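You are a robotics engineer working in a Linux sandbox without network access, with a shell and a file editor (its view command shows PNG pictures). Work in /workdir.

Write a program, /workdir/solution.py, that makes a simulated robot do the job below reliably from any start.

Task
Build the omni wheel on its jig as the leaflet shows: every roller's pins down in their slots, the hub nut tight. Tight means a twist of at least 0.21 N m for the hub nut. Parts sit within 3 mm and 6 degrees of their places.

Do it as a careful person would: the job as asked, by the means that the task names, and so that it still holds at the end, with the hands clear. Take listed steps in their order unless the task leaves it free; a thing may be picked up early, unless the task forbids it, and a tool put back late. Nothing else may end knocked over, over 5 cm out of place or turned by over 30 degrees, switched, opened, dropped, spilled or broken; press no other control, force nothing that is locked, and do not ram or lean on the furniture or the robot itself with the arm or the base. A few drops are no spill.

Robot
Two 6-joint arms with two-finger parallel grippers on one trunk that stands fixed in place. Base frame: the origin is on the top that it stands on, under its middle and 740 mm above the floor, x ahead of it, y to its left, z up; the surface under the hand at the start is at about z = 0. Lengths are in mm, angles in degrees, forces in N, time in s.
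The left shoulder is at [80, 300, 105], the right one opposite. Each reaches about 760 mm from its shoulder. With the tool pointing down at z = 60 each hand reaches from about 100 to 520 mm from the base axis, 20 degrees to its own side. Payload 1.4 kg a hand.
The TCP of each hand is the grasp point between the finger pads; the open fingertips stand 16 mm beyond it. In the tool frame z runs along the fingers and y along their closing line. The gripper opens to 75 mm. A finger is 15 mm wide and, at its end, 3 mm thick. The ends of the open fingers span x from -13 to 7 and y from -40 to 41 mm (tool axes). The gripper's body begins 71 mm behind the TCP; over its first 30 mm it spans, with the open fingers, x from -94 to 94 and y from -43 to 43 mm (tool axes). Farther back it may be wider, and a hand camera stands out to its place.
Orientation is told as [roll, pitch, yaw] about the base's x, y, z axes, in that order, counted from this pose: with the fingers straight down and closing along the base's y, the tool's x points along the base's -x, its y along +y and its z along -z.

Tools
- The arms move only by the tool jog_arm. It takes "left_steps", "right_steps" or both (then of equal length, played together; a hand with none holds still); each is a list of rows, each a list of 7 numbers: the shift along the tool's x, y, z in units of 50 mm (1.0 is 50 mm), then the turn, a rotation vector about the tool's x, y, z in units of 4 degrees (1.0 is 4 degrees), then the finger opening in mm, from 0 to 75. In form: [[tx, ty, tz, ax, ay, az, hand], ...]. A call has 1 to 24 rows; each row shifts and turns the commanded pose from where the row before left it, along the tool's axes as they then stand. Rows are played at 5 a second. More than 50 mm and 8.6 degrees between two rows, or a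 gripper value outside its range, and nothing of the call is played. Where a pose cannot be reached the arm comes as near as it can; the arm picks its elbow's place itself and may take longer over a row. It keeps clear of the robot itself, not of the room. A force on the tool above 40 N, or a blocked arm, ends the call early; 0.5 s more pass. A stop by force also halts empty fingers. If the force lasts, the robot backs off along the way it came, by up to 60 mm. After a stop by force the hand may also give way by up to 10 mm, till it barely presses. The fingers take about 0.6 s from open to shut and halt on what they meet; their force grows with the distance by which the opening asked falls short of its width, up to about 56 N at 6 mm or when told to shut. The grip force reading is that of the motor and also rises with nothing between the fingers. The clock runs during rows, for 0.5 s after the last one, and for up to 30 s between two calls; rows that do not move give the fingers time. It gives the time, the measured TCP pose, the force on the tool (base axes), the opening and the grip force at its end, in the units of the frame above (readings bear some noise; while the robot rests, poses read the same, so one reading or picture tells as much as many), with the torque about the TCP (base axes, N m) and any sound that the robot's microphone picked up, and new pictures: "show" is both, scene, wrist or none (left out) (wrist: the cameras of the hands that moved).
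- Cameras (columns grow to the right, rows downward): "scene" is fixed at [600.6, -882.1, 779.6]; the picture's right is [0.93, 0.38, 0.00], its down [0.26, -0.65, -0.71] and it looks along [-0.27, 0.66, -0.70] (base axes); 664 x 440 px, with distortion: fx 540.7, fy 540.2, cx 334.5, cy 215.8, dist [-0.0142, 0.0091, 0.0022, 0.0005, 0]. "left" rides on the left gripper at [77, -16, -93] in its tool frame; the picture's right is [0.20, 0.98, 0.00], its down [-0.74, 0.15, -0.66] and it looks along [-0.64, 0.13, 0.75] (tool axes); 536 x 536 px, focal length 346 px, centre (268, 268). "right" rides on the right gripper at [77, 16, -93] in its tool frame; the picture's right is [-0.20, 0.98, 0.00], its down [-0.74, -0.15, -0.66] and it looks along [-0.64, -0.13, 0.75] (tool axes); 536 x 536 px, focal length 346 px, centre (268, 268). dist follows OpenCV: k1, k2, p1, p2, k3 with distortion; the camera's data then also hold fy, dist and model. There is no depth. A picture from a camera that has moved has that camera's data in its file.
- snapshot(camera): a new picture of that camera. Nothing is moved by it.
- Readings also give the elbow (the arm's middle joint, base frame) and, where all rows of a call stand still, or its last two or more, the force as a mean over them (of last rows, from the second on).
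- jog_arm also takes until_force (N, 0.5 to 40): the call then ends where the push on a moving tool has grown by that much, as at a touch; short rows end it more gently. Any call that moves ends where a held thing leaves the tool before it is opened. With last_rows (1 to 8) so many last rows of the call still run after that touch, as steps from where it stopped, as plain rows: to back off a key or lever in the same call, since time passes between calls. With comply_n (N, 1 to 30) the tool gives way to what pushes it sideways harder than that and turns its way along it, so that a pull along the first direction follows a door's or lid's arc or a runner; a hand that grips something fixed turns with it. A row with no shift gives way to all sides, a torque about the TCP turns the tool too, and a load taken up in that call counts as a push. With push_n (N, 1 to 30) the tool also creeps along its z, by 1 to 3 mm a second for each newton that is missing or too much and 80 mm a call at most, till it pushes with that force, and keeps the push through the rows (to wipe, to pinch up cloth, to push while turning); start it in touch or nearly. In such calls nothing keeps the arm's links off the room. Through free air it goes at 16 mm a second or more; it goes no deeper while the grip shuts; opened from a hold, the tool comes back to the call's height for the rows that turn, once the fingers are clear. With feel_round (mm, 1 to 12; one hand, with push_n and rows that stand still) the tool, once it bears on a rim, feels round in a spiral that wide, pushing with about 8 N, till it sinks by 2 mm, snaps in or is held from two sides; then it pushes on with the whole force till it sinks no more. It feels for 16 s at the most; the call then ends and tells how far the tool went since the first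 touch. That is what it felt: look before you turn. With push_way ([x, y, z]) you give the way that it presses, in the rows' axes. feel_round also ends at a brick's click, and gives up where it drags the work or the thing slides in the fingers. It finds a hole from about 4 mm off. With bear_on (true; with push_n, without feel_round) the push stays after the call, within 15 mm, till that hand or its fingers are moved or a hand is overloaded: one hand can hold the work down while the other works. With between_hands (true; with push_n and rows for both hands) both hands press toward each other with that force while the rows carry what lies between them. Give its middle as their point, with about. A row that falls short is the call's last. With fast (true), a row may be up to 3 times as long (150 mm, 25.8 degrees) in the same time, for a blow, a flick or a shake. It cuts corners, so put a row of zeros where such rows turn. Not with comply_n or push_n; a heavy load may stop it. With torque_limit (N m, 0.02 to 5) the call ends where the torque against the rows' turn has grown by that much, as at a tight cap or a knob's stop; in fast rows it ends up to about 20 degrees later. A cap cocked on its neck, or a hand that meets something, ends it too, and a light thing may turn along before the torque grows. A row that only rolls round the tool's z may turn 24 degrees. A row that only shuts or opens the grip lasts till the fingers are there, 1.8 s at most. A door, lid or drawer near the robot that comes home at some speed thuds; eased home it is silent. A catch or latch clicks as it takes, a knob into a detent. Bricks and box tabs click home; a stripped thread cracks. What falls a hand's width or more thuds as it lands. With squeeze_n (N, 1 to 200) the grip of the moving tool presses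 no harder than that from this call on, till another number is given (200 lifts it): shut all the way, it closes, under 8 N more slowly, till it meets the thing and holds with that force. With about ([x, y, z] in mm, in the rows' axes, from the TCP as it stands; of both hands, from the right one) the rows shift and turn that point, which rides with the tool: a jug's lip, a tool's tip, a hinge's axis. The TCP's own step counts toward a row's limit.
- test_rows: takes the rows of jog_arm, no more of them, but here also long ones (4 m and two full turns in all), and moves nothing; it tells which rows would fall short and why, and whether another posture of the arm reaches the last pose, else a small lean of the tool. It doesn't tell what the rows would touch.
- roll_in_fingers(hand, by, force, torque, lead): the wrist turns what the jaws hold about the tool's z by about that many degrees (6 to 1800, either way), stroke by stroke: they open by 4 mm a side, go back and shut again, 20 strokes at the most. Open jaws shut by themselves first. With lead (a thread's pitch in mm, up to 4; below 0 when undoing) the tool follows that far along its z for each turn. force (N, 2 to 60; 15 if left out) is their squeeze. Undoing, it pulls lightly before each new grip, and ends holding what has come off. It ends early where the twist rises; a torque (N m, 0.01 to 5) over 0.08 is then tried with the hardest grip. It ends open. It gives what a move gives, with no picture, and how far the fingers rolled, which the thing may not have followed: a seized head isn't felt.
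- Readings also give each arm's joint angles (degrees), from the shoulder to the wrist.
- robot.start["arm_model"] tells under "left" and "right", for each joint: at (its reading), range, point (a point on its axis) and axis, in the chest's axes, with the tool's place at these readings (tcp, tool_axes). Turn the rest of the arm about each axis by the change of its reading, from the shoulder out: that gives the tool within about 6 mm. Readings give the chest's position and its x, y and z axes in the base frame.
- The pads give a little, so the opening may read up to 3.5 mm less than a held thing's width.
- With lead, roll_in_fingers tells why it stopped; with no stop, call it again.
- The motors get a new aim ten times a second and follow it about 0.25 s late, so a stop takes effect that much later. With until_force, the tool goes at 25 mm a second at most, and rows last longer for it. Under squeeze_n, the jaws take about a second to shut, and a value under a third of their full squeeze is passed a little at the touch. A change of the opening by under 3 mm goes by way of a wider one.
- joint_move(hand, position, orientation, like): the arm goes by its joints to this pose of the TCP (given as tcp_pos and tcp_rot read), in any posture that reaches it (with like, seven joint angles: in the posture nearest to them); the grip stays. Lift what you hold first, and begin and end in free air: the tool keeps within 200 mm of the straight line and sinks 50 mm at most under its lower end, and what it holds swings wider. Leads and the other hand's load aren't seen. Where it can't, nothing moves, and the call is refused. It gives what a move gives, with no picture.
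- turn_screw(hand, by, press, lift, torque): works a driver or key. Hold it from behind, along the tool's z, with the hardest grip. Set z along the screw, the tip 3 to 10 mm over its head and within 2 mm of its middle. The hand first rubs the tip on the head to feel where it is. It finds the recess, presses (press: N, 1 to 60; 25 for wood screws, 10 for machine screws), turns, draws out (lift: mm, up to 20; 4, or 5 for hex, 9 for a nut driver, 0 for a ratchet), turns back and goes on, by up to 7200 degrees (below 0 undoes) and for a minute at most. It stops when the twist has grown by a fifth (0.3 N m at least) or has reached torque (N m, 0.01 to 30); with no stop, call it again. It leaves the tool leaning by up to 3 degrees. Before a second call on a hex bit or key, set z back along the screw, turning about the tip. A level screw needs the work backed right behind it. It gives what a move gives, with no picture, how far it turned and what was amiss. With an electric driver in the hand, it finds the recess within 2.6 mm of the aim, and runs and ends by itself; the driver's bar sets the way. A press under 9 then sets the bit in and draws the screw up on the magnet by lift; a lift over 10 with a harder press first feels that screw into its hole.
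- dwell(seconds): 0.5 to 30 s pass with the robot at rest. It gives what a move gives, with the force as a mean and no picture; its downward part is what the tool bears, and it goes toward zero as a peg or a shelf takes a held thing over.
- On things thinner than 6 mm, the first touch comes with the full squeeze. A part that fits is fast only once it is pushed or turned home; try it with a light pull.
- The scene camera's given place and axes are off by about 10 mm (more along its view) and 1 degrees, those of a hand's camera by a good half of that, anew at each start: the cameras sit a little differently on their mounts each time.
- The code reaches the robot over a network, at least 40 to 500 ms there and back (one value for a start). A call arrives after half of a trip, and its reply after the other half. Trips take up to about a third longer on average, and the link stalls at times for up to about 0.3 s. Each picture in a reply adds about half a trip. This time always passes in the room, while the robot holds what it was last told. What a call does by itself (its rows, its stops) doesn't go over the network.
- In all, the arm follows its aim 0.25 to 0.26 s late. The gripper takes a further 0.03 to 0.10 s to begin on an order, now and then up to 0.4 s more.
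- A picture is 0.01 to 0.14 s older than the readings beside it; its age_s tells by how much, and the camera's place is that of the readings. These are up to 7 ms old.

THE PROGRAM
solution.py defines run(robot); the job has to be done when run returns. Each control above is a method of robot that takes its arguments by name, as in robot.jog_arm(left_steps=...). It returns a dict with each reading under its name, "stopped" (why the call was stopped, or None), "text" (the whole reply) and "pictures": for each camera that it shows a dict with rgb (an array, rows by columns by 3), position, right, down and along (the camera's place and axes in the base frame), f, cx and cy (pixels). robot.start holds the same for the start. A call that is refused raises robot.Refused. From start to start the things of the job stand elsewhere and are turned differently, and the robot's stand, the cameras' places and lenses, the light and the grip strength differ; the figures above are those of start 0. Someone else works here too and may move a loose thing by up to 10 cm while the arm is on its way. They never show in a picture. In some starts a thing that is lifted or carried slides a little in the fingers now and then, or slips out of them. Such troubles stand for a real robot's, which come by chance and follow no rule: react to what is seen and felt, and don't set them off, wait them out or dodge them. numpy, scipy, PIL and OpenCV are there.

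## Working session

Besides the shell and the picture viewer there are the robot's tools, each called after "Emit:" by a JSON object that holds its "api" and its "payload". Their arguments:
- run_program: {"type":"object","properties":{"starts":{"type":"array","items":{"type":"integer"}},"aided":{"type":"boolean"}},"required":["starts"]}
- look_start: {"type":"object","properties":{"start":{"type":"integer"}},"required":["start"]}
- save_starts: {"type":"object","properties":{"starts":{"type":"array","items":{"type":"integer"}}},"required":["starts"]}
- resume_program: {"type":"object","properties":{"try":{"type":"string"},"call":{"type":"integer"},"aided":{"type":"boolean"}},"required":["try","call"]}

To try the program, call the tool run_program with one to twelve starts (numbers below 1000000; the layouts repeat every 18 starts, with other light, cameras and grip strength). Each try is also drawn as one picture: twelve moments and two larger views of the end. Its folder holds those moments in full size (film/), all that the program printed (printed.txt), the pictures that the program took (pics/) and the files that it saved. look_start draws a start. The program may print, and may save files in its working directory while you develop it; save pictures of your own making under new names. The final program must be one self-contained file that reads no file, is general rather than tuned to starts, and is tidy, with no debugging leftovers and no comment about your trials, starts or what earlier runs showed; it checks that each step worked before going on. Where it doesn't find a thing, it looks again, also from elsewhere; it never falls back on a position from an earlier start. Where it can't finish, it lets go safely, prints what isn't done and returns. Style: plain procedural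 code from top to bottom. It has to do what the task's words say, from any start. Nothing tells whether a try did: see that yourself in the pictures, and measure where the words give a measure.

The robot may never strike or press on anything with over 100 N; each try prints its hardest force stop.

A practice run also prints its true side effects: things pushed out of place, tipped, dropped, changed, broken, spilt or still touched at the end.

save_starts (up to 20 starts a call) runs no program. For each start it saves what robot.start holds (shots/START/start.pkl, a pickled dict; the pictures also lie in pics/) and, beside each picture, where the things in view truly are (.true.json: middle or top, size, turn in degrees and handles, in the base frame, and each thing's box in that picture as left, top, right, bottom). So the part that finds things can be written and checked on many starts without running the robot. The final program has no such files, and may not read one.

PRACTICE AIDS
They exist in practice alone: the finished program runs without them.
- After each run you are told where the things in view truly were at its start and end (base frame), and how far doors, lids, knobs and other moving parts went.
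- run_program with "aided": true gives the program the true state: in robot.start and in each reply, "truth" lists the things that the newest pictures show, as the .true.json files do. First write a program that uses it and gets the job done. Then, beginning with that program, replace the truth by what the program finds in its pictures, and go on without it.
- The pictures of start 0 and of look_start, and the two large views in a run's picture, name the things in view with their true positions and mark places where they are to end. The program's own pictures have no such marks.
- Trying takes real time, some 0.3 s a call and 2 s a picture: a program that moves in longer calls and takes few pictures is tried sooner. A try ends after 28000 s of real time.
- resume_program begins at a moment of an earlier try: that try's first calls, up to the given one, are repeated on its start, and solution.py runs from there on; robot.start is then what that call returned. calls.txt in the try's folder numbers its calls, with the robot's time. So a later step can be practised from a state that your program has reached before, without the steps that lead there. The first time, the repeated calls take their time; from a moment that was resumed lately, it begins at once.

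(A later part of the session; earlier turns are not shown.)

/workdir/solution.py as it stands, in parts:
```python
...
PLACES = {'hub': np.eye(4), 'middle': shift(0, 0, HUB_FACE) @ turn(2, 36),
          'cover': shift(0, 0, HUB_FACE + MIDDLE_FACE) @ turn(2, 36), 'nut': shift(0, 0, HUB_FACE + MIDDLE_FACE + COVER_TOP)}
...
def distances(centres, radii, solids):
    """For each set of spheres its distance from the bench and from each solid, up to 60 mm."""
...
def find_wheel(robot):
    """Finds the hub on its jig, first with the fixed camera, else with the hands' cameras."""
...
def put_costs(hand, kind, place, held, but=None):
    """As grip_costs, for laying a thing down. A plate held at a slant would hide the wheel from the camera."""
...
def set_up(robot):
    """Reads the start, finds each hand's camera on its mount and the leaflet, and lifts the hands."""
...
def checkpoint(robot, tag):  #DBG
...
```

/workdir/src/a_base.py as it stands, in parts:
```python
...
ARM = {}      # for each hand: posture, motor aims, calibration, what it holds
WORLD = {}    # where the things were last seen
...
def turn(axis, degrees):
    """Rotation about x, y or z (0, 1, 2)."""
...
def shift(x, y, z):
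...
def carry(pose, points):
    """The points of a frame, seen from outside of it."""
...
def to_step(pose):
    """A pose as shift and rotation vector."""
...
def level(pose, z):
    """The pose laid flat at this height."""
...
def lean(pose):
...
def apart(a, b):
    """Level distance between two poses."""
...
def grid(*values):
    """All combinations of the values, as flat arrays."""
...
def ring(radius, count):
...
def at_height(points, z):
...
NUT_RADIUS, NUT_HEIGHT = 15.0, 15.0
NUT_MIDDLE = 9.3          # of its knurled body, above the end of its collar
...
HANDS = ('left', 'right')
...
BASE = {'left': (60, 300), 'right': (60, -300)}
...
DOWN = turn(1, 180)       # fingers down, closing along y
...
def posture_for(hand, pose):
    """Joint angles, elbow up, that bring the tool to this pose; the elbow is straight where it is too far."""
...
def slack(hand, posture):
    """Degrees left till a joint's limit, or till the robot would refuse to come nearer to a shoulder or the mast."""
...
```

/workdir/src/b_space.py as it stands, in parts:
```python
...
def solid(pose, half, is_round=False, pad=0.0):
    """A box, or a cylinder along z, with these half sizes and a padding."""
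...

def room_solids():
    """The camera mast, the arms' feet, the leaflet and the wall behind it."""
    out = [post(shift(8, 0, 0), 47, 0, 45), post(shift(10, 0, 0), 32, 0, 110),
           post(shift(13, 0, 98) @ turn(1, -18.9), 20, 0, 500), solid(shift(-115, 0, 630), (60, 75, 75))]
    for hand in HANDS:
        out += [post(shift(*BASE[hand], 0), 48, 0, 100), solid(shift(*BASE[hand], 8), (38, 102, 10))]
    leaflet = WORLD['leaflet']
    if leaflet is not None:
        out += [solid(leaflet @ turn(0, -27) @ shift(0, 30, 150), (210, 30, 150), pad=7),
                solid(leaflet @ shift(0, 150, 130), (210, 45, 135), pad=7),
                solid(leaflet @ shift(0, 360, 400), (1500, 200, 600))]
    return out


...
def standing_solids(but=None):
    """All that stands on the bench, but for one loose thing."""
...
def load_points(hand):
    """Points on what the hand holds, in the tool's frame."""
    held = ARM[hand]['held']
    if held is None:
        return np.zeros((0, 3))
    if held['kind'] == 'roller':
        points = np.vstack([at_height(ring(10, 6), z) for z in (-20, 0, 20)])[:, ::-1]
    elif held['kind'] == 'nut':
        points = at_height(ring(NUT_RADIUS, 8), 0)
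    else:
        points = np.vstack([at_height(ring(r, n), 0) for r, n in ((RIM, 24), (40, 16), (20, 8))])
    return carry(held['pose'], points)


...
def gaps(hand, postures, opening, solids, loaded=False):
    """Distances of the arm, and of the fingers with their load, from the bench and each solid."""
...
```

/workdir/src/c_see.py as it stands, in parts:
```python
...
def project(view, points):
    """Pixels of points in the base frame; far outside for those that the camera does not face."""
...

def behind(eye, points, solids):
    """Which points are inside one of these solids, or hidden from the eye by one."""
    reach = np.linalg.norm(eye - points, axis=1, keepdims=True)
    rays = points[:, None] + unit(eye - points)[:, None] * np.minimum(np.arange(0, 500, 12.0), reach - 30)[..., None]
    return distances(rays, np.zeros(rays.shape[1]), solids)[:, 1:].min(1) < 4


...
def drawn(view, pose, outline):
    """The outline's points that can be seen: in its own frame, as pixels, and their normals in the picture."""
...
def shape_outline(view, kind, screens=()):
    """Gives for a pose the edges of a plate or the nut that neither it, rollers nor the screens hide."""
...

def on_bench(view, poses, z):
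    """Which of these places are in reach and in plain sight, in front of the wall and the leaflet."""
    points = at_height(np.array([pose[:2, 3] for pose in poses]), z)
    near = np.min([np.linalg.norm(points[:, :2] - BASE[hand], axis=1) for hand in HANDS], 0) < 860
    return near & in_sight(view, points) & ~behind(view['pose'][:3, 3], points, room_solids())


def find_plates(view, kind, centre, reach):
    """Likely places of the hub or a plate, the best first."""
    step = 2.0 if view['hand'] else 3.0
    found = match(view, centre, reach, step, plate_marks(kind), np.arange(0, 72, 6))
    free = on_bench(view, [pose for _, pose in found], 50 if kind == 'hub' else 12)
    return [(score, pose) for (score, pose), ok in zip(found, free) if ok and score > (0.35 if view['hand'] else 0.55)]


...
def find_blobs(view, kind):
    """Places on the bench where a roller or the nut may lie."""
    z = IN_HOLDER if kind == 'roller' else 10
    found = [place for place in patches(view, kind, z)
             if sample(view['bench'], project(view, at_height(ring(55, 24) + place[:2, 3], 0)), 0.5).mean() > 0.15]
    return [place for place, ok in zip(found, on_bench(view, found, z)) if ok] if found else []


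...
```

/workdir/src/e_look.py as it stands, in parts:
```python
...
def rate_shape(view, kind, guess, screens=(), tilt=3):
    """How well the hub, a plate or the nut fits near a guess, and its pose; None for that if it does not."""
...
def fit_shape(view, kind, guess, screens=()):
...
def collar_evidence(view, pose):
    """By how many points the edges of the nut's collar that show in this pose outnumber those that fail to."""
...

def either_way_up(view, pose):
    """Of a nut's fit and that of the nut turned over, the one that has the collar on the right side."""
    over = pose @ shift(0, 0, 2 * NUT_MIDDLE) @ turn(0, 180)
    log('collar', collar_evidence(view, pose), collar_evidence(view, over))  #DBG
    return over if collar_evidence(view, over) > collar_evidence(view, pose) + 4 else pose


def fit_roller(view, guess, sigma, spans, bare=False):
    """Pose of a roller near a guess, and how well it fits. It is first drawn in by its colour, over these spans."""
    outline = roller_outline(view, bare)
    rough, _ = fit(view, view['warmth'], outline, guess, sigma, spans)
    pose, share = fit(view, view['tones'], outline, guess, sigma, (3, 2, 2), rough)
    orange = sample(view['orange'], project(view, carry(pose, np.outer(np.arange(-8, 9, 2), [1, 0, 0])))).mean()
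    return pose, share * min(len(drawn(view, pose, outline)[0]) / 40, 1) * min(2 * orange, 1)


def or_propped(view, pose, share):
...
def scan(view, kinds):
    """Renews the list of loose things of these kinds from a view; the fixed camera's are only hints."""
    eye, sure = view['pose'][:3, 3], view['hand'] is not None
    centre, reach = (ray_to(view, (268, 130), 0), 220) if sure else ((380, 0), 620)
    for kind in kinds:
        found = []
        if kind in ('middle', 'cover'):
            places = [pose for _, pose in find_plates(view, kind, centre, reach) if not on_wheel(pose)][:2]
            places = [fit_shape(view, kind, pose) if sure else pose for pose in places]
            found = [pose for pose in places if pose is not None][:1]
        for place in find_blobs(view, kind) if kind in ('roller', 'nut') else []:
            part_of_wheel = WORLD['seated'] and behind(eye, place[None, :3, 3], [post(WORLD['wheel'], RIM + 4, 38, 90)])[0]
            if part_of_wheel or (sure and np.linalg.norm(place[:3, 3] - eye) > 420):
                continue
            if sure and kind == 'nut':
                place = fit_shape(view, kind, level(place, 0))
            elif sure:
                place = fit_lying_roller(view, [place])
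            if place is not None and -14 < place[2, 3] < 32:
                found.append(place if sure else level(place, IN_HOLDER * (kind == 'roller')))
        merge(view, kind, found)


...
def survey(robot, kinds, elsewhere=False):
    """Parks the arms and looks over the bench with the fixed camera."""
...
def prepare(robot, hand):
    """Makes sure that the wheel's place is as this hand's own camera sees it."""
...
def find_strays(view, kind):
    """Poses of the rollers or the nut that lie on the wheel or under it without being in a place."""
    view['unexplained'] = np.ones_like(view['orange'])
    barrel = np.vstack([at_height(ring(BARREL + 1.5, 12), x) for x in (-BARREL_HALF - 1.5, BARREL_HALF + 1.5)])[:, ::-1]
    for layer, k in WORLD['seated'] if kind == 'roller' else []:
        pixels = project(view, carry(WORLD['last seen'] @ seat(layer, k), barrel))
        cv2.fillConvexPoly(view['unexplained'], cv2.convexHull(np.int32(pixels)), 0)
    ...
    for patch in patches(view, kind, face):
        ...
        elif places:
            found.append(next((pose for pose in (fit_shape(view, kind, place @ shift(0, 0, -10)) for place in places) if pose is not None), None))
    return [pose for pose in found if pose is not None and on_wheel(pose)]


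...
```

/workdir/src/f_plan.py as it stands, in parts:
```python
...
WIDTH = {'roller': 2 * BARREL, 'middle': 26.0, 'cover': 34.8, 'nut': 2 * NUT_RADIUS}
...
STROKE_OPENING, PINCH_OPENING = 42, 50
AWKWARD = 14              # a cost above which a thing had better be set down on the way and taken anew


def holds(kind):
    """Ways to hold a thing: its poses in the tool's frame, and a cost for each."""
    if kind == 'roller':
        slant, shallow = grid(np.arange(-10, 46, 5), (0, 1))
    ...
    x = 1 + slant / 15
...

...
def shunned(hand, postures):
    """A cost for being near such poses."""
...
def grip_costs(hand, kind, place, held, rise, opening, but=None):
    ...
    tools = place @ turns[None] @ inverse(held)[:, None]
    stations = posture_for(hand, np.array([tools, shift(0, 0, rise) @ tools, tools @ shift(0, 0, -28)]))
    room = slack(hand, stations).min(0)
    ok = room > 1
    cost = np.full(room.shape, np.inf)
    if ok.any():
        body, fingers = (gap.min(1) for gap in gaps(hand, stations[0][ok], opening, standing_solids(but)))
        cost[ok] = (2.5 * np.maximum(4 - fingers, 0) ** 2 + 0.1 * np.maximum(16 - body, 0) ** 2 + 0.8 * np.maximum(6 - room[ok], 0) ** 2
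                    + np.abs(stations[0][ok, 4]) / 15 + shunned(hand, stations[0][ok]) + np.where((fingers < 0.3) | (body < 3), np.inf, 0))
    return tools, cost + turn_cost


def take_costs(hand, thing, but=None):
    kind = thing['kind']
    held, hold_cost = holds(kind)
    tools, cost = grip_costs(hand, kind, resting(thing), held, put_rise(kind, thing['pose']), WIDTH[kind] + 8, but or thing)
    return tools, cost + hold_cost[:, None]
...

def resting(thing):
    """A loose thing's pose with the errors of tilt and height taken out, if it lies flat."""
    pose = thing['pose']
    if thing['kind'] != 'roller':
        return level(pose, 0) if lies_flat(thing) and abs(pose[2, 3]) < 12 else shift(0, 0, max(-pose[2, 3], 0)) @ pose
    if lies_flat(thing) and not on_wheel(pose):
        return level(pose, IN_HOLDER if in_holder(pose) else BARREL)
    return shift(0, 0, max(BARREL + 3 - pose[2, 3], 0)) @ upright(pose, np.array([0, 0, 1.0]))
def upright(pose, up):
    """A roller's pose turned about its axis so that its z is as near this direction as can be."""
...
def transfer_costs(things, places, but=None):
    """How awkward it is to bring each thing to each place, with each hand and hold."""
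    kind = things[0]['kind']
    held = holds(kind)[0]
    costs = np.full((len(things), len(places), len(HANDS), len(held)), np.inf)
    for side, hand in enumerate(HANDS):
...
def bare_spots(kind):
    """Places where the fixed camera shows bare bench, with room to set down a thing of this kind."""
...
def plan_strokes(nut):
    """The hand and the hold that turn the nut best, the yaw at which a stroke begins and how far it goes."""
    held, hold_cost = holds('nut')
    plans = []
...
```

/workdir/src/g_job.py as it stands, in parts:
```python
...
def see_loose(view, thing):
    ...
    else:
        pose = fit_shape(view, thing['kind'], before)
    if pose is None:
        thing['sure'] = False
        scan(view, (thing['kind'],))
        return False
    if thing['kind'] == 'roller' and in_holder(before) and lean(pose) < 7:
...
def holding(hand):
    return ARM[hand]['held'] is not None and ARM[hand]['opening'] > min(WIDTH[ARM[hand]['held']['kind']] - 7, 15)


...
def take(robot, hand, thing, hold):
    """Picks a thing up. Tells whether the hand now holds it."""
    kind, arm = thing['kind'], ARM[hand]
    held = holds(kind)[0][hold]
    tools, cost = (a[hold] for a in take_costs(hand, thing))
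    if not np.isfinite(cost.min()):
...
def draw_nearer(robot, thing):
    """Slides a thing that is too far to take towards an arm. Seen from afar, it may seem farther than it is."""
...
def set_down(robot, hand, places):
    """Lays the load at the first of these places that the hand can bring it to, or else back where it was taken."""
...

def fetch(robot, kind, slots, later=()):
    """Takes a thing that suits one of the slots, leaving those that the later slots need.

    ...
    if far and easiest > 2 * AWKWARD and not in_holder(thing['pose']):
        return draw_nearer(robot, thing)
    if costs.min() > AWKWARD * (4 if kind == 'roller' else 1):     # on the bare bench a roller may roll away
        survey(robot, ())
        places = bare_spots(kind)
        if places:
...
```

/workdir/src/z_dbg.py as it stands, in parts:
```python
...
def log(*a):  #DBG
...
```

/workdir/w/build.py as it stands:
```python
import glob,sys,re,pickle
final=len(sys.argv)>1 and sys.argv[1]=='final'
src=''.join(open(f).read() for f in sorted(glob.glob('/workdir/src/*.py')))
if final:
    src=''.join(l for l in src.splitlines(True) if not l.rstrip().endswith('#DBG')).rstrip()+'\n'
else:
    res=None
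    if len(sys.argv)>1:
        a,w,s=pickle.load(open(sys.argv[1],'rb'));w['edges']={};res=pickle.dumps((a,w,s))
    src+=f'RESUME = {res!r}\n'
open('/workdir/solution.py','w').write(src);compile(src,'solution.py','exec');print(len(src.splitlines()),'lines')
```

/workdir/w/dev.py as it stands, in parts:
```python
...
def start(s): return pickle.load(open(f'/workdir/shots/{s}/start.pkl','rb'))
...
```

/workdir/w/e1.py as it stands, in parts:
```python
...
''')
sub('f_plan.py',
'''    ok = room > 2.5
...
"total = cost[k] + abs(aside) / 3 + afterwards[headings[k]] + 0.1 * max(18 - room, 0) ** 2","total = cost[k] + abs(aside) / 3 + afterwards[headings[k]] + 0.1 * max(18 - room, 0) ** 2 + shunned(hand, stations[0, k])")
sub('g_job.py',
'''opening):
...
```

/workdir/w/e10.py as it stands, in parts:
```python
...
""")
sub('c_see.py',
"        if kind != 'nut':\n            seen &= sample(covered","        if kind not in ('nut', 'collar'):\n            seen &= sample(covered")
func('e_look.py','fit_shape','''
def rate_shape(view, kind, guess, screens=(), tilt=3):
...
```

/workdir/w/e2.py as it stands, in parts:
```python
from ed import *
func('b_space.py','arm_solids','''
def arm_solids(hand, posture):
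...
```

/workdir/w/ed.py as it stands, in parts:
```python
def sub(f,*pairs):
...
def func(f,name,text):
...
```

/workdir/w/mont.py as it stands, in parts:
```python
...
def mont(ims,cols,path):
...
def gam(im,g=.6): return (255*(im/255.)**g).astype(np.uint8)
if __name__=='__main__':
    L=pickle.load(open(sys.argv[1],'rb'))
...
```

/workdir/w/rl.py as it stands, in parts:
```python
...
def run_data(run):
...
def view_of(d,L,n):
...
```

```bash
cd /workdir/w; cat > e11.py <<'E'
from ed import *
func('e_look.py','either_way_up','''
def either_way_up(view, pose):
    """Of a nut's fit and that of the nut turned over, the one that has the collar on the right side."""
    over = pose @ shift(0, 0, 2 * NUT_MIDDLE) @ turn(0, 180)
    log('collar', lean(pose), collar_evidence(view, pose), collar_evidence(view, over))  #DBG
    return max((pose, over), key=lambda way: collar_evidence(view, way) + 5.5 * way[2, 2])


def fit_loose_nut(view, place):
    """Pose of the nut that lies, any way up, with its middle about at this place; or None."""
    fits = [rate_shape(view, 'nut', place @ shift(0, 0, -NUT_MIDDLE))]
    if fits[0][0] < 0.75:
        fits += [rate_shape(view, 'nut', place @ turn(2, yaw) @ turn(1, 90) @ shift(0, 0, -NUT_MIDDLE), tilt=15) for yaw in range(0, 180, 20)]
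    pose = max(fits, key=lambda found: found[0] + 0.08 * (found is fits[0]))[1]
    return None if pose is None else either_way_up(view, pose)
''')
sub('e_look.py',
"                place = fit_shape(view, kind, level(place, 0))\n","                place = fit_loose_nut(view, place)\n",
"(fit_shape(view, kind, place @ shift(0, 0, -10)) for place in places)","(fit_loose_nut(view, place) for place in places)")
sub('b_space.py',
'''    leaflet = WORLD['leaflet']
    if leaflet is not None:
        out += [solid(leaflet @ turn(0, -27) @ shift(0, 30, 150), (210, 30, 150), pad=7),
                solid(leaflet @ shift(0, 150, 130), (210, 45, 135), pad=7),
                solid(leaflet @ shift(0, 360, 400), (1500, 200, 600))]
    return out
''','''    return out + (leaflet_solids() if WORLD['leaflet'] is not None else [])
''',
'''def room_solids():
    """The camera mast, the arms' feet, the leaflet and the wall behind it."""
''','''def leaflet_solids():
    """The leaflet and the wall behind it."""
    leaflet = WORLD['leaflet']
    return [solid(leaflet @ turn(0, -27) @ shift(0, 30, 150), (210, 30, 150), pad=7),
            solid(leaflet @ shift(0, 150, 130), (210, 45, 135), pad=7),
            solid(leaflet @ shift(0, 360, 400), (1500, 200, 600))]


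def room_solids():
    """The camera mast, the arms' feet, the leaflet and the wall."""
''',
"        points = at_height(ring(NUT_RADIUS, 8), 0)\n","        points = np.vstack([at_height(ring(NUT_RADIUS, 8), z) for z in (0, NUT_HEIGHT)])\n")
sub('c_see.py',
'''def on_bench(view, poses, z):
    """Which of these places are in reach and in plain sight, in front of the wall and the leaflet."""''',
'''def on_bench(view, poses, z, solids):
    """Which of these places are in reach and in plain sight, in front of these solids."""''',
"points, room_solids())\n\n\ndef find_plates","points, solids)\n\n\ndef find_plates",
"50 if kind == 'hub' else 12)\n","50 if kind == 'hub' else 12, room_solids())\n",
"on_bench(view, found, z))","on_bench(view, found, z, leaflet_solids()))")
sub('f_plan.py',
'''def holds(kind):
    """Ways to hold a thing: its poses in the tool's frame, and a cost for each."""
    if kind == 'roller':''',
'''def toppled(thing):
    return thing['kind'] == 'nut' and lean(thing['pose']) > 45


def holds(thing):
    """Ways to hold a thing: its poses in the tool's frame, and a cost for each."""
    kind = thing['kind']
    if toppled(thing):      # across its rim from any side, or else by its two faces
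        slant, height = grid(np.arange(-180, 180, 5), (NUT_MIDDLE, 4.5))
        across = shift(1, 0, 10.5) @ DOWN @ turn(1, slant) @ shift(0, 0, -height)
        by_faces = shift(1, 0, 10.5) @ turn(0, [90, -90]) @ shift(0, 0, -NUT_HEIGHT / 2)
        return np.vstack([across, by_faces]), np.r_[NUT_MIDDLE - height, 6, 6]
    if kind == 'roller':''',
'''    stations = posture_for(hand, np.array([tools, shift(0, 0, rise) @ tools, tools @ shift(0, 0, -28)]))
    room = slack(hand, stations).min(0)
    ok = room > 1
    cost = np.full(room.shape, np.inf)
    if ok.any():
        body, fingers = (gap.min(1) for gap in gaps(hand, stations[0][ok], opening, standing_solids(but)))
        cost[ok] = (2.5 * np.maximum(4 - fingers, 0) ** 2 + 0.1 * np.maximum(16 - body, 0) ** 2 + 0.8 * np.maximum(6 - room[ok], 0) ** 2
                    + np.abs(stations[0][ok, 4]) / 15 + shunned(hand, stations[0][ok]) + np.where((fingers < 0.3) | (body < 3), np.inf, 0))
    return tools, cost + turn_cost
''',
'''    askew = np.abs(tools[..., 2, 1]) * (kind == 'nut')
    ok = (tools[..., 2, 2] < 0) & (askew < 0.3)
    stations = posture_for(hand, np.array([tools[ok], shift(0, 0, rise) @ tools[ok], tools[ok] @ shift(0, 0, -28)]))
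    room = slack(hand, stations).min(0)
    ok[ok], postures, room = room > 1, stations[0][room > 1], room[room > 1]
    cost = np.full(ok.shape, np.inf)
    if ok.any():
        body, fingers = (gap.min(1) for gap in gaps(hand, postures, opening, standing_solids(but)))
        cost[ok] = (2.5 * np.maximum(4 - fingers, 0) ** 2 + 0.1 * np.maximum(16 - body, 0) ** 2 + 0.8 * np.maximum(6 - room, 0) ** 2
                    + np.abs(postures[:, 4]) / 15 + shunned(hand, postures) + np.where((fingers < 0.3) | (body < 3), np.inf, 0))
    return tools, cost + turn_cost + 30 * askew
''',
"    held, hold_cost = holds(kind)\n","    held, hold_cost = holds(thing)\n",
"    held = holds(kind)[0]\n","    held = holds(things[0])[0]\n",
"holds('nut')","holds(nut)",
'''    pose = thing['pose']
    if thing['kind'] != 'roller':
''','''    pose = thing['pose']
    if toppled(thing):
        return grounded(pose) if abs((pose - grounded(pose))[2, 3]) < 12 else pose
    if thing['kind'] != 'roller':
''',
'''def resting(thing):
''','''def grounded(pose):
    """A nut's pose, raised or lowered till it touches the bench."""
    rims = np.vstack([at_height(ring(radius, 36), z) for radius, z in ((7.8, 0), (NUT_RADIUS, 4), (NUT_RADIUS, NUT_HEIGHT))])
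    return shift(0, 0, -carry(pose, rims)[:, 2].min()) @ pose


def resting(thing):
''')
sub('g_job.py',
"    held = holds(kind)[0][hold]\n","    held = holds(thing)[0][hold]\n",
"        pose = fit_shape(view, thing['kind'], before)\n    if pose is None:\n",
"        pose = fit_shape(view, thing['kind'], before)\n    if pose is not None and thing['kind'] == 'nut':\n        pose = either_way_up(view, pose)\n    if pose is None:\n",
'''    return ARM[hand]['held'] is not None and ARM[hand]['opening'] > min(WIDTH[ARM[hand]['held']['kind']] - 7, 15)
''','''    held = ARM[hand]['held']
    return held is not None and ARM[hand]['opening'] > (9 if held['kind'] == 'nut' else 15)
''',
'''def fetch(robot, kind, slots, later=()):
''','''def right_nut(robot, thing):
    """Takes a toppled nut and sets it down a stage nearer to upright.

    From its face it goes onto its rim, and from there to a tilt at which it falls onto its collar.
    Where neither can be done, it goes to a handier place as it lies.
    """
    survey(robot, ())
    spots = sorted(bare_spots('nut'), key=lambda spot: apart(spot, thing['pose']) / 4 + min(
        abs(np.linalg.norm(spot[:2, 3] - BASE[hand]) - 330) for hand in HANDS))
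    ways = [(tilt, spot @ turn(2, yaw) @ grounded(turn(1, tilt))) for spot in spots[:18:3] for yaw in range(0, 360, 30) for tilt in RIGHTING]
    costs = transfer_costs([thing], [place for _, place in ways], thing)[0] + np.reshape([RIGHTING[tilt] for tilt, _ in ways], (-1, 1, 1))
    if not np.isfinite(costs).any():
        raise RuntimeError('the nut has toppled where it cannot be taken')
    way, side, hold = np.unravel_index(costs.argmin(), costs.shape)
    log('RIGHTING', lean(thing['pose']), '->', ways[way][0], costs.min(), HANDS[side], hold, ways[way][1][:3, 3])  #DBG
    prepare(robot, HANDS[side])
    if take(robot, HANDS[side], thing, hold):
        set_down(robot, HANDS[side], [ways[k][1] for k in np.argsort(costs[:, side, hold])[:6]])


def fetch(robot, kind, slots, later=()):
''',
'''        return draw_nearer(robot, thing)
''','''        return draw_nearer(robot, thing)
    if toppled(thing):
        return right_nut(robot, thing)
''')
sub('f_plan.py',"AWKWARD = 14 ","RIGHTING = {15: 0, 45: 6, 97: 25, 180: 60}     # tilts at which a toppled nut may be set down, and a cost for each\nAWKWARD = 14 ")
E
python3 e11.py; cat > t61.py <<'E'
from rl import *
g['log']=print
d,L,S=run_data('022:74');ims=[]
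for n in (183,190,179):
    v=view_of(d,L,n);WORLD['edges']={};WORLD['loose']=[]
    t=time.time();scan(v,('nut',));print(n,time.time()-t,[(to_step(x['pose']),x['pose'][:3,2]) for x in WORLD['loose']])
    print([s[0] for s in g['_SK'].get(n,[])])
    im=cv2.imread(f'{d}/v{n:03d}.png');im=np.uint8(255*(im/255.)**.65)
    for x in WORLD['loose']:
        px=drawn(v,x['pose'],shape_outline(v,'nut'))[1];c=px.mean(0);r=40
        M=np.float32([[200/r,0,200-c[0]*200/r],[0,200/r,200-c[1]*200/r]]);o=cv2.warpAffine(im,M,(400,400),flags=cv2.INTER_CUBIC)
        for u in np.vstack([px,drawn(v,x['pose'],shape_outline(v,'collar',[('nut',x['pose'])]))[1]]): cv2.circle(o,tuple(np.int32(M@[*u,1]).tolist()),1,(0,255,0),-1)
        ims.append(o)
        t=time.time();print([take_costs(h,x)[1].min() for h in HANDS],time.time()-t)
if ims: mont(ims,3)
E
python3 t61.py
```

```text
183 1.9255876541137695 []
['nut 0.43 195 r60 NONE', 'nut 0.37 225 r60 NONE', 'nut 0.00 0 r60 NONE', 'nut 0.00 0 r60 NONE', 'nut 0.59 205 r60 0.63', 'nut 0.63 205 r60 0.63', 'nut 0.56 193 r60 NONE', 'nut 0.56 161 r60 NONE', 'nut 0.28 193 r60 NONE', 'nut 0.28 192 r60 NONE']
collar 93.34852649592256 -1.0000000000000004 5.999999999999999
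190 1.6597974300384521 [(array([ 38.1, -27.8,  -3.9,  62.3,  69.5, -65.9]), array([ 0.1, -1.0,  0.1]))]
['nut 0.47 211 r60 NONE', 'nut 0.47 135 r60 NONE', 'nut 0.65 147 r60 0.65', 'nut 0.66 150 r60 0.66', 'nut 0.68 124 r60 0.68', 'nut 0.48 132 r60 NONE', 'nut 0.81 125 r36 0.81', 'nut 0.40 109 r60 0.62', 'nut 0.24 189 r60 NONE', 'nut 0.28 235 r60 NONE']
[np.float64(inf), np.float64(inf)] 0.02663421630859375
179 0.0021619796752929688 []
[]
```

```bash
cd /workdir/w; cat > t62.py <<'E'
from rl import *
g['log']=print
def over(d,n,v,P,tag=''):
    im=cv2.imread(f'{d}/v{n:03d}.png');im=np.uint8(255*(im/255.)**.65)
    px=drawn(v,P,shape_outline(v,'nut'))[1];c=project(v,carry(P,np.array([[0,0,9.]])))[0];r=max(np.ptp(px,axis=0).max()*.8,30) if len(px) else 40
    M=np.float32([[150/r,0,150-c[0]*150/r],[0,150/r,150-c[1]*150/r]]);o=cv2.warpAffine(im,M,(300,300),flags=cv2.INTER_CUBIC)
    for u in np.vstack([px,drawn(v,P,shape_outline(v,'collar',[('nut',P)]))[1]])[::2]: cv2.circle(o,tuple(np.int32(M@[*u,1]).tolist()),1,(0,255,0),-1)
    cv2.putText(o,tag,(3,14),0,.45,(0,255,255),1)
    return o
if __name__=='__main__':
  d,L,S=run_data('022:74');ims=[]
  for n in (183,190):
    v=view_of(d,L,n);WORLD['edges']={};WORLD['loose']=[]
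    scan(v,('nut',))
    for tag,px,P in g['_SK'][n]:
        if 'NONE' not in tag: ims.append(over(d,n,v,P,f'{n} {tag}'));print(n,tag,carry(P,np.array([[0,0,9.3]])),P[:3,2])
  mont(ims,4)
E
python3 t62.py
```

```text
183 nut 0.59 205 r60 0.63 [[ 14.0 -44.5   5.6]] [ 0.5  0.9 -0.0]
183 nut 0.63 205 r60 0.63 [[ 12.3 -43.8   2.7]] [ 0.4  0.9 -0.0]
collar 93.34852649592256 -1.0000000000000004 5.999999999999999
190 nut 0.65 147 r60 0.65 [[ 33.7 -43.5  -6.9]] [0.9 0.3 0.0]
190 nut 0.66 150 r60 0.66 [[ 30.6 -45.0  -3.9]] [ 0.9  0.4 -0.0]
190 nut 0.68 124 r60 0.68 [[ 25.7 -53.2  10.2]] [0.7 0.7 0.1]
190 nut 0.81 125 r36 0.81 [[ 39.2 -37.0  -3.4]] [-0.1  1.0 -0.1]
190 nut 0.40 109 r60 0.62 [[ 30.8 -42.1   4.5]] [-0.4  0.9 -0.0]
```

View /workdir/w/a.png

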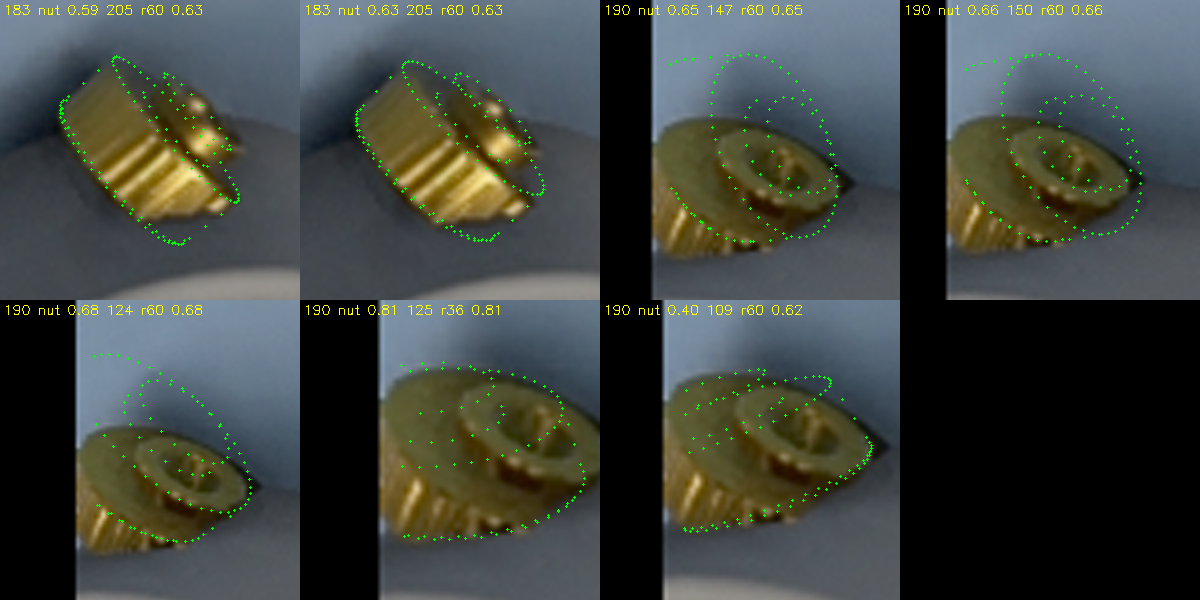

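```bash
cd /workdir/w; cat > harness_nut.txt <<'E'

def build(robot):
    rng = np.random.default_rng(int(abs(robot.start['left_tcp_pos'][2]) * 10))
    set_up(robot)
    find_wheel(robot)
    for trial, (tilt, height) in enumerate(TRIALS + [None and 0 or (None, None)]):
        for attempt in range(8):
            checkpoint(robot, 'nut')
            fetched = fetch(robot, 'nut', [PLACES['nut']])
            log('TRUE', [t for t in (_ST.get('truth') or []) if t['name'] == 'hub nut'])
            if fetched:
                break
        log('TRIAL DONE', trial, attempt, bool(fetched))
        if not fetched or tilt is None:
            break
        hand = fetched[0]
        spots = bare_spots('nut')
        spots = [s for s in spots if distances(s[None, None, :3, 3] + [0, 0, 10], np.array([25.]), standing_solids())[:, 1:].min() > 35] or spots
        held = ARM[hand]['held']['pose']
        if height:
            places = [spots[k] @ shift(0, 0, height) @ turn(2, rng.uniform(0, 360)) @ grounded(turn(1, tilt)) for k in rng.integers(len(spots), size=150)]
        else:
            places = [spots[k] @ turn(2, rng.uniform(0, 360)) @ grounded(turn(1, tilt)) for k in rng.integers(len(spots), size=150)]
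        places.sort(key=lambda p: put_costs(hand, 'nut', p, held[None])[1].min() // 10)
        log('TOPPLE', tilt, height, put_costs(hand, 'nut', places[0], held[None])[1].min(), places[0][:3, 3])
        set_down(robot, hand, places[:4])
        log('TRUE', [t for t in (_ST.get('truth') or []) if t['name'] == 'hub nut'])
    return 0
TRIALS = [(90, 25), (135, 70), (90, 25), (120, 130), (20, 130), (40, 160)]
E
cd /workdir; python3 w/build.py; cat w/harness_nut.txt >> solution.py; python3 -m py_compile solution.py
```

```text
2197 lines
```

Emit:
{"api": "run_program", "payload": {"starts": [0,8,11], "aided": true}}

```text
start 0: the program ran to its end; ended at 542 s after 268 calls; force stops 0; side effects: omni nut on the floor; picture: runs/023_start0/film.png
truly, at the start (base frame, mm): middle spoke plate middle [311.0, -1.0, 16.0], turned 127.0 degrees; cover plate middle [575.0, -194.0, 10.0], turned -48.0 degrees; roller middle [183.0, -127.0, 16.0], turned -47.0 degrees; roller middle [215.0, -161.0, 16.0], turned -47.0 degrees; roller middle [246.0, -195.0, 16.0], turned -47.0 degrees; roller middle [277.0, -229.0, 16.0], turned -47.0 degrees; roller middle [308.0, -262.0, 16.0], turned -47.0 degrees; roller middle [463.0, -328.0, 16.0], turned -32.0 degrees; roller middle [502.0, -352.0, 16.0], turned -32.0 degrees; roller middle [541.0, -376.0, 16.0], turned -32.0 degrees; roller middle [580.0, -400.0, 16.0], turned -32.0 degrees; roller middle [619.0, -425.0, 16.0], turned -32.0 degrees; hub nut middle [614.0, -293.0, 8.0], turned 165.0 degrees; wheel hub middle [416.0, -147.0, 72.0], turned -45.0 degrees; roller holder middle [541.0, -376.0, 9.0], turned -32.0 degrees; roller holder middle [246.0, -195.0, 9.0], turned -47.0 degrees
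truly, at the end (base frame, mm): middle spoke plate middle [311.0, -1.0, 16.0], turned 127.0 degrees; cover plate middle [575.0, -194.0, 10.0], turned -48.0 degrees; roller middle [183.0, -127.0, 16.0], turned -47.0 degrees; roller middle [215.0, -161.0, 16.0], turned -47.0 degrees; roller middle [246.0, -195.0, 16.0], turned -47.0 degrees; roller middle [277.0, -229.0, 16.0], turned -47.0 degrees; roller middle [308.0, -262.0, 16.0], turned -47.0 degrees; roller middle [463.0, -328.0, 16.0], turned -32.0 degrees; roller middle [502.0, -352.0, 16.0], turned -32.0 degrees; roller middle [541.0, -376.0, 16.0], turned -32.0 degrees; roller middle [580.0, -400.0, 16.0], turned -32.0 degrees; roller middle [619.0, -425.0, 16.0], turned -32.0 degrees; roller holder middle [246.0, -195.0, 9.0], turned -47.0 degrees; leaflet middle [582.0, 113.0, 133.0], turned -42.0 degrees
solution.py:2221: RuntimeWarning: invalid value encountered in scalar floor_divide
  places.sort(key=lambda p: put_costs(hand, 'nut', p, held[None])[1].min() // 10)
Not finished: no loose nut was found. Still to mount: 10 rollers and both plates; the nut is not tight.

start 8: the program ran to its end; ended at 467 s after 230 calls; force stops 0; side effects: none; picture: runs/023_start8/film.png
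truly, at the start (base frame, mm): middle spoke plate middle [288.0, -33.0, 16.0], turned 55.0 degrees; cover plate middle [527.0, -196.0, 10.0], turned 144.0 degrees; roller middle [117.0, -51.0, 16.0], turned -75.0 degrees; roller middle [129.0, -96.0, 16.0], turned -75.0 degrees; roller middle [141.0, -140.0, 16.0], turned -75.0 degrees; roller middle [153.0, -185.0, 16.0], turned -75.0 degrees; roller middle [166.0, -229.0, 16.0], turned -75.0 degrees; roller middle [447.0, -304.0, 16.0], turned -40.0 degrees; roller middle [483.0, -333.0, 16.0], turned -40.0 degrees; roller middle [518.0, -362.0, 16.0], turned -40.0 degrees; roller middle [554.0, -392.0, 16.0], turned -40.0 degrees; roller middle [589.0, -421.0, 16.0], turned -40.0 degrees; hub nut middle [344.0, -316.0, 8.0], turned 124.0 degrees; wheel hub middle [381.0, -183.0, 72.0], turned -45.0 degrees; roller holder middle [518.0, -362.0, 9.0], turned -40.0 degrees; roller holder middle [141.0, -140.0, 9.0], turned -75.0 degrees
truly, at the end (base frame, mm): middle spoke plate middle [288.0, -33.0, 16.0], turned 55.0 degrees; cover plate middle [527.0, -196.0, 10.0], turned 144.0 degrees; roller middle [117.0, -51.0, 16.0], turned -75.0 degrees; roller middle [129.0, -96.0, 16.0], turned -75.0 degrees; roller middle [166.0, -229.0, 16.0], turned -75.0 degrees; roller middle [447.0, -304.0, 16.0], turned -40.0 degrees; roller middle [483.0, -333.0, 16.0], turned -40.0 degrees; roller middle [518.0, -362.0, 16.0], turned -40.0 degrees; roller middle [554.0, -392.0, 16.0], turned -40.0 degrees; roller middle [589.0, -421.0, 16.0], turned -40.0 degrees; hub nut middle [399.0, -422.0, 8.0], turned -4.0 degrees; roller holder middle [141.0, -140.0, 9.0], turned -75.0 degrees
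solution.py:2221: RuntimeWarning: invalid value encountered in scalar floor_divide
  places.sort(key=lambda p: put_costs(hand, 'nut', p, held[None])[1].min() // 10)
The wheel is built; the nut took a twist of 0.00 N m.

start 11: the program ran to its end; ended at 479 s after 235 calls; force stops 0; side effects: none; picture: runs/023_start11/film.png
truly, at the start (base frame, mm): middle spoke plate middle [317.0, 79.0, 16.0], turned -59.0 degrees; cover plate middle [549.0, -252.0, 10.0], turned -8.0 degrees; roller middle [88.0, 39.0, 16.0], turned -44.0 degrees; roller middle [121.0, 7.0, 16.0], turned -44.0 degrees; roller middle [154.0, -25.0, 16.0], turned -44.0 degrees; roller middle [187.0, -57.0, 16.0], turned -44.0 degrees; roller middle [220.0, -89.0, 16.0], turned -44.0 degrees; roller middle [364.0, -275.0, 16.0], turned -44.0 degrees; roller middle [397.0, -306.0, 16.0], turned -44.0 degrees; roller middle [430.0, -338.0, 16.0], turned -44.0 degrees; roller middle [464.0, -370.0, 16.0], turned -44.0 degrees; roller middle [497.0, -401.0, 16.0], turned -44.0 degrees; hub nut middle [500.0, -62.0, 8.0], turned -52.0 degrees; roller holder middle [430.0, -338.0, 9.0], turned -44.0 degrees; wheel hub middle [381.0, -112.0, 72.0], turned -45.0 degrees; roller holder middle [154.0, -25.0, 9.0], turned -44.0 degrees
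truly, at the end (base frame, mm): middle spoke plate middle [317.0, 79.0, 16.0], turned -59.0 degrees; cover plate middle [549.0, -252.0, 10.0], turned -8.0 degrees; roller middle [88.0, 39.0, 16.0], turned -44.0 degrees; roller middle [121.0, 7.0, 16.0], turned -44.0 degrees; roller middle [154.0, -25.0, 16.0], turned -44.0 degrees; roller middle [187.0, -57.0, 16.0], turned -44.0 degrees; roller middle [220.0, -89.0, 16.0], turned -44.0 degrees; roller middle [364.0, -275.0, 16.0], turned -44.0 degrees; roller middle [397.0, -306.0, 16.0], turned -44.0 degrees; roller middle [430.0, -338.0, 16.0], turned -44.0 degrees; roller middle [464.0, -370.0, 16.0], turned -44.0 degrees; roller middle [497.0, -401.0, 16.0], turned -44.0 degrees; hub nut middle [402.0, -494.0, 8.0], turned -15.0 degrees; roller holder middle [154.0, -25.0, 9.0], turned -44.0 degrees; roller holder middle [430.0, -338.0, 9.0], turned -44.0 degrees; wheel hub middle [381.0, -112.0, 72.0], turned -45.0 degrees
solution.py:2221: RuntimeWarning: invalid value encountered in scalar floor_divide
  places.sort(key=lambda p: put_costs(hand, 'nut', p, held[None])[1].min() // 10)
The wheel is built; the nut took a twist of 0.00 N m.
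```

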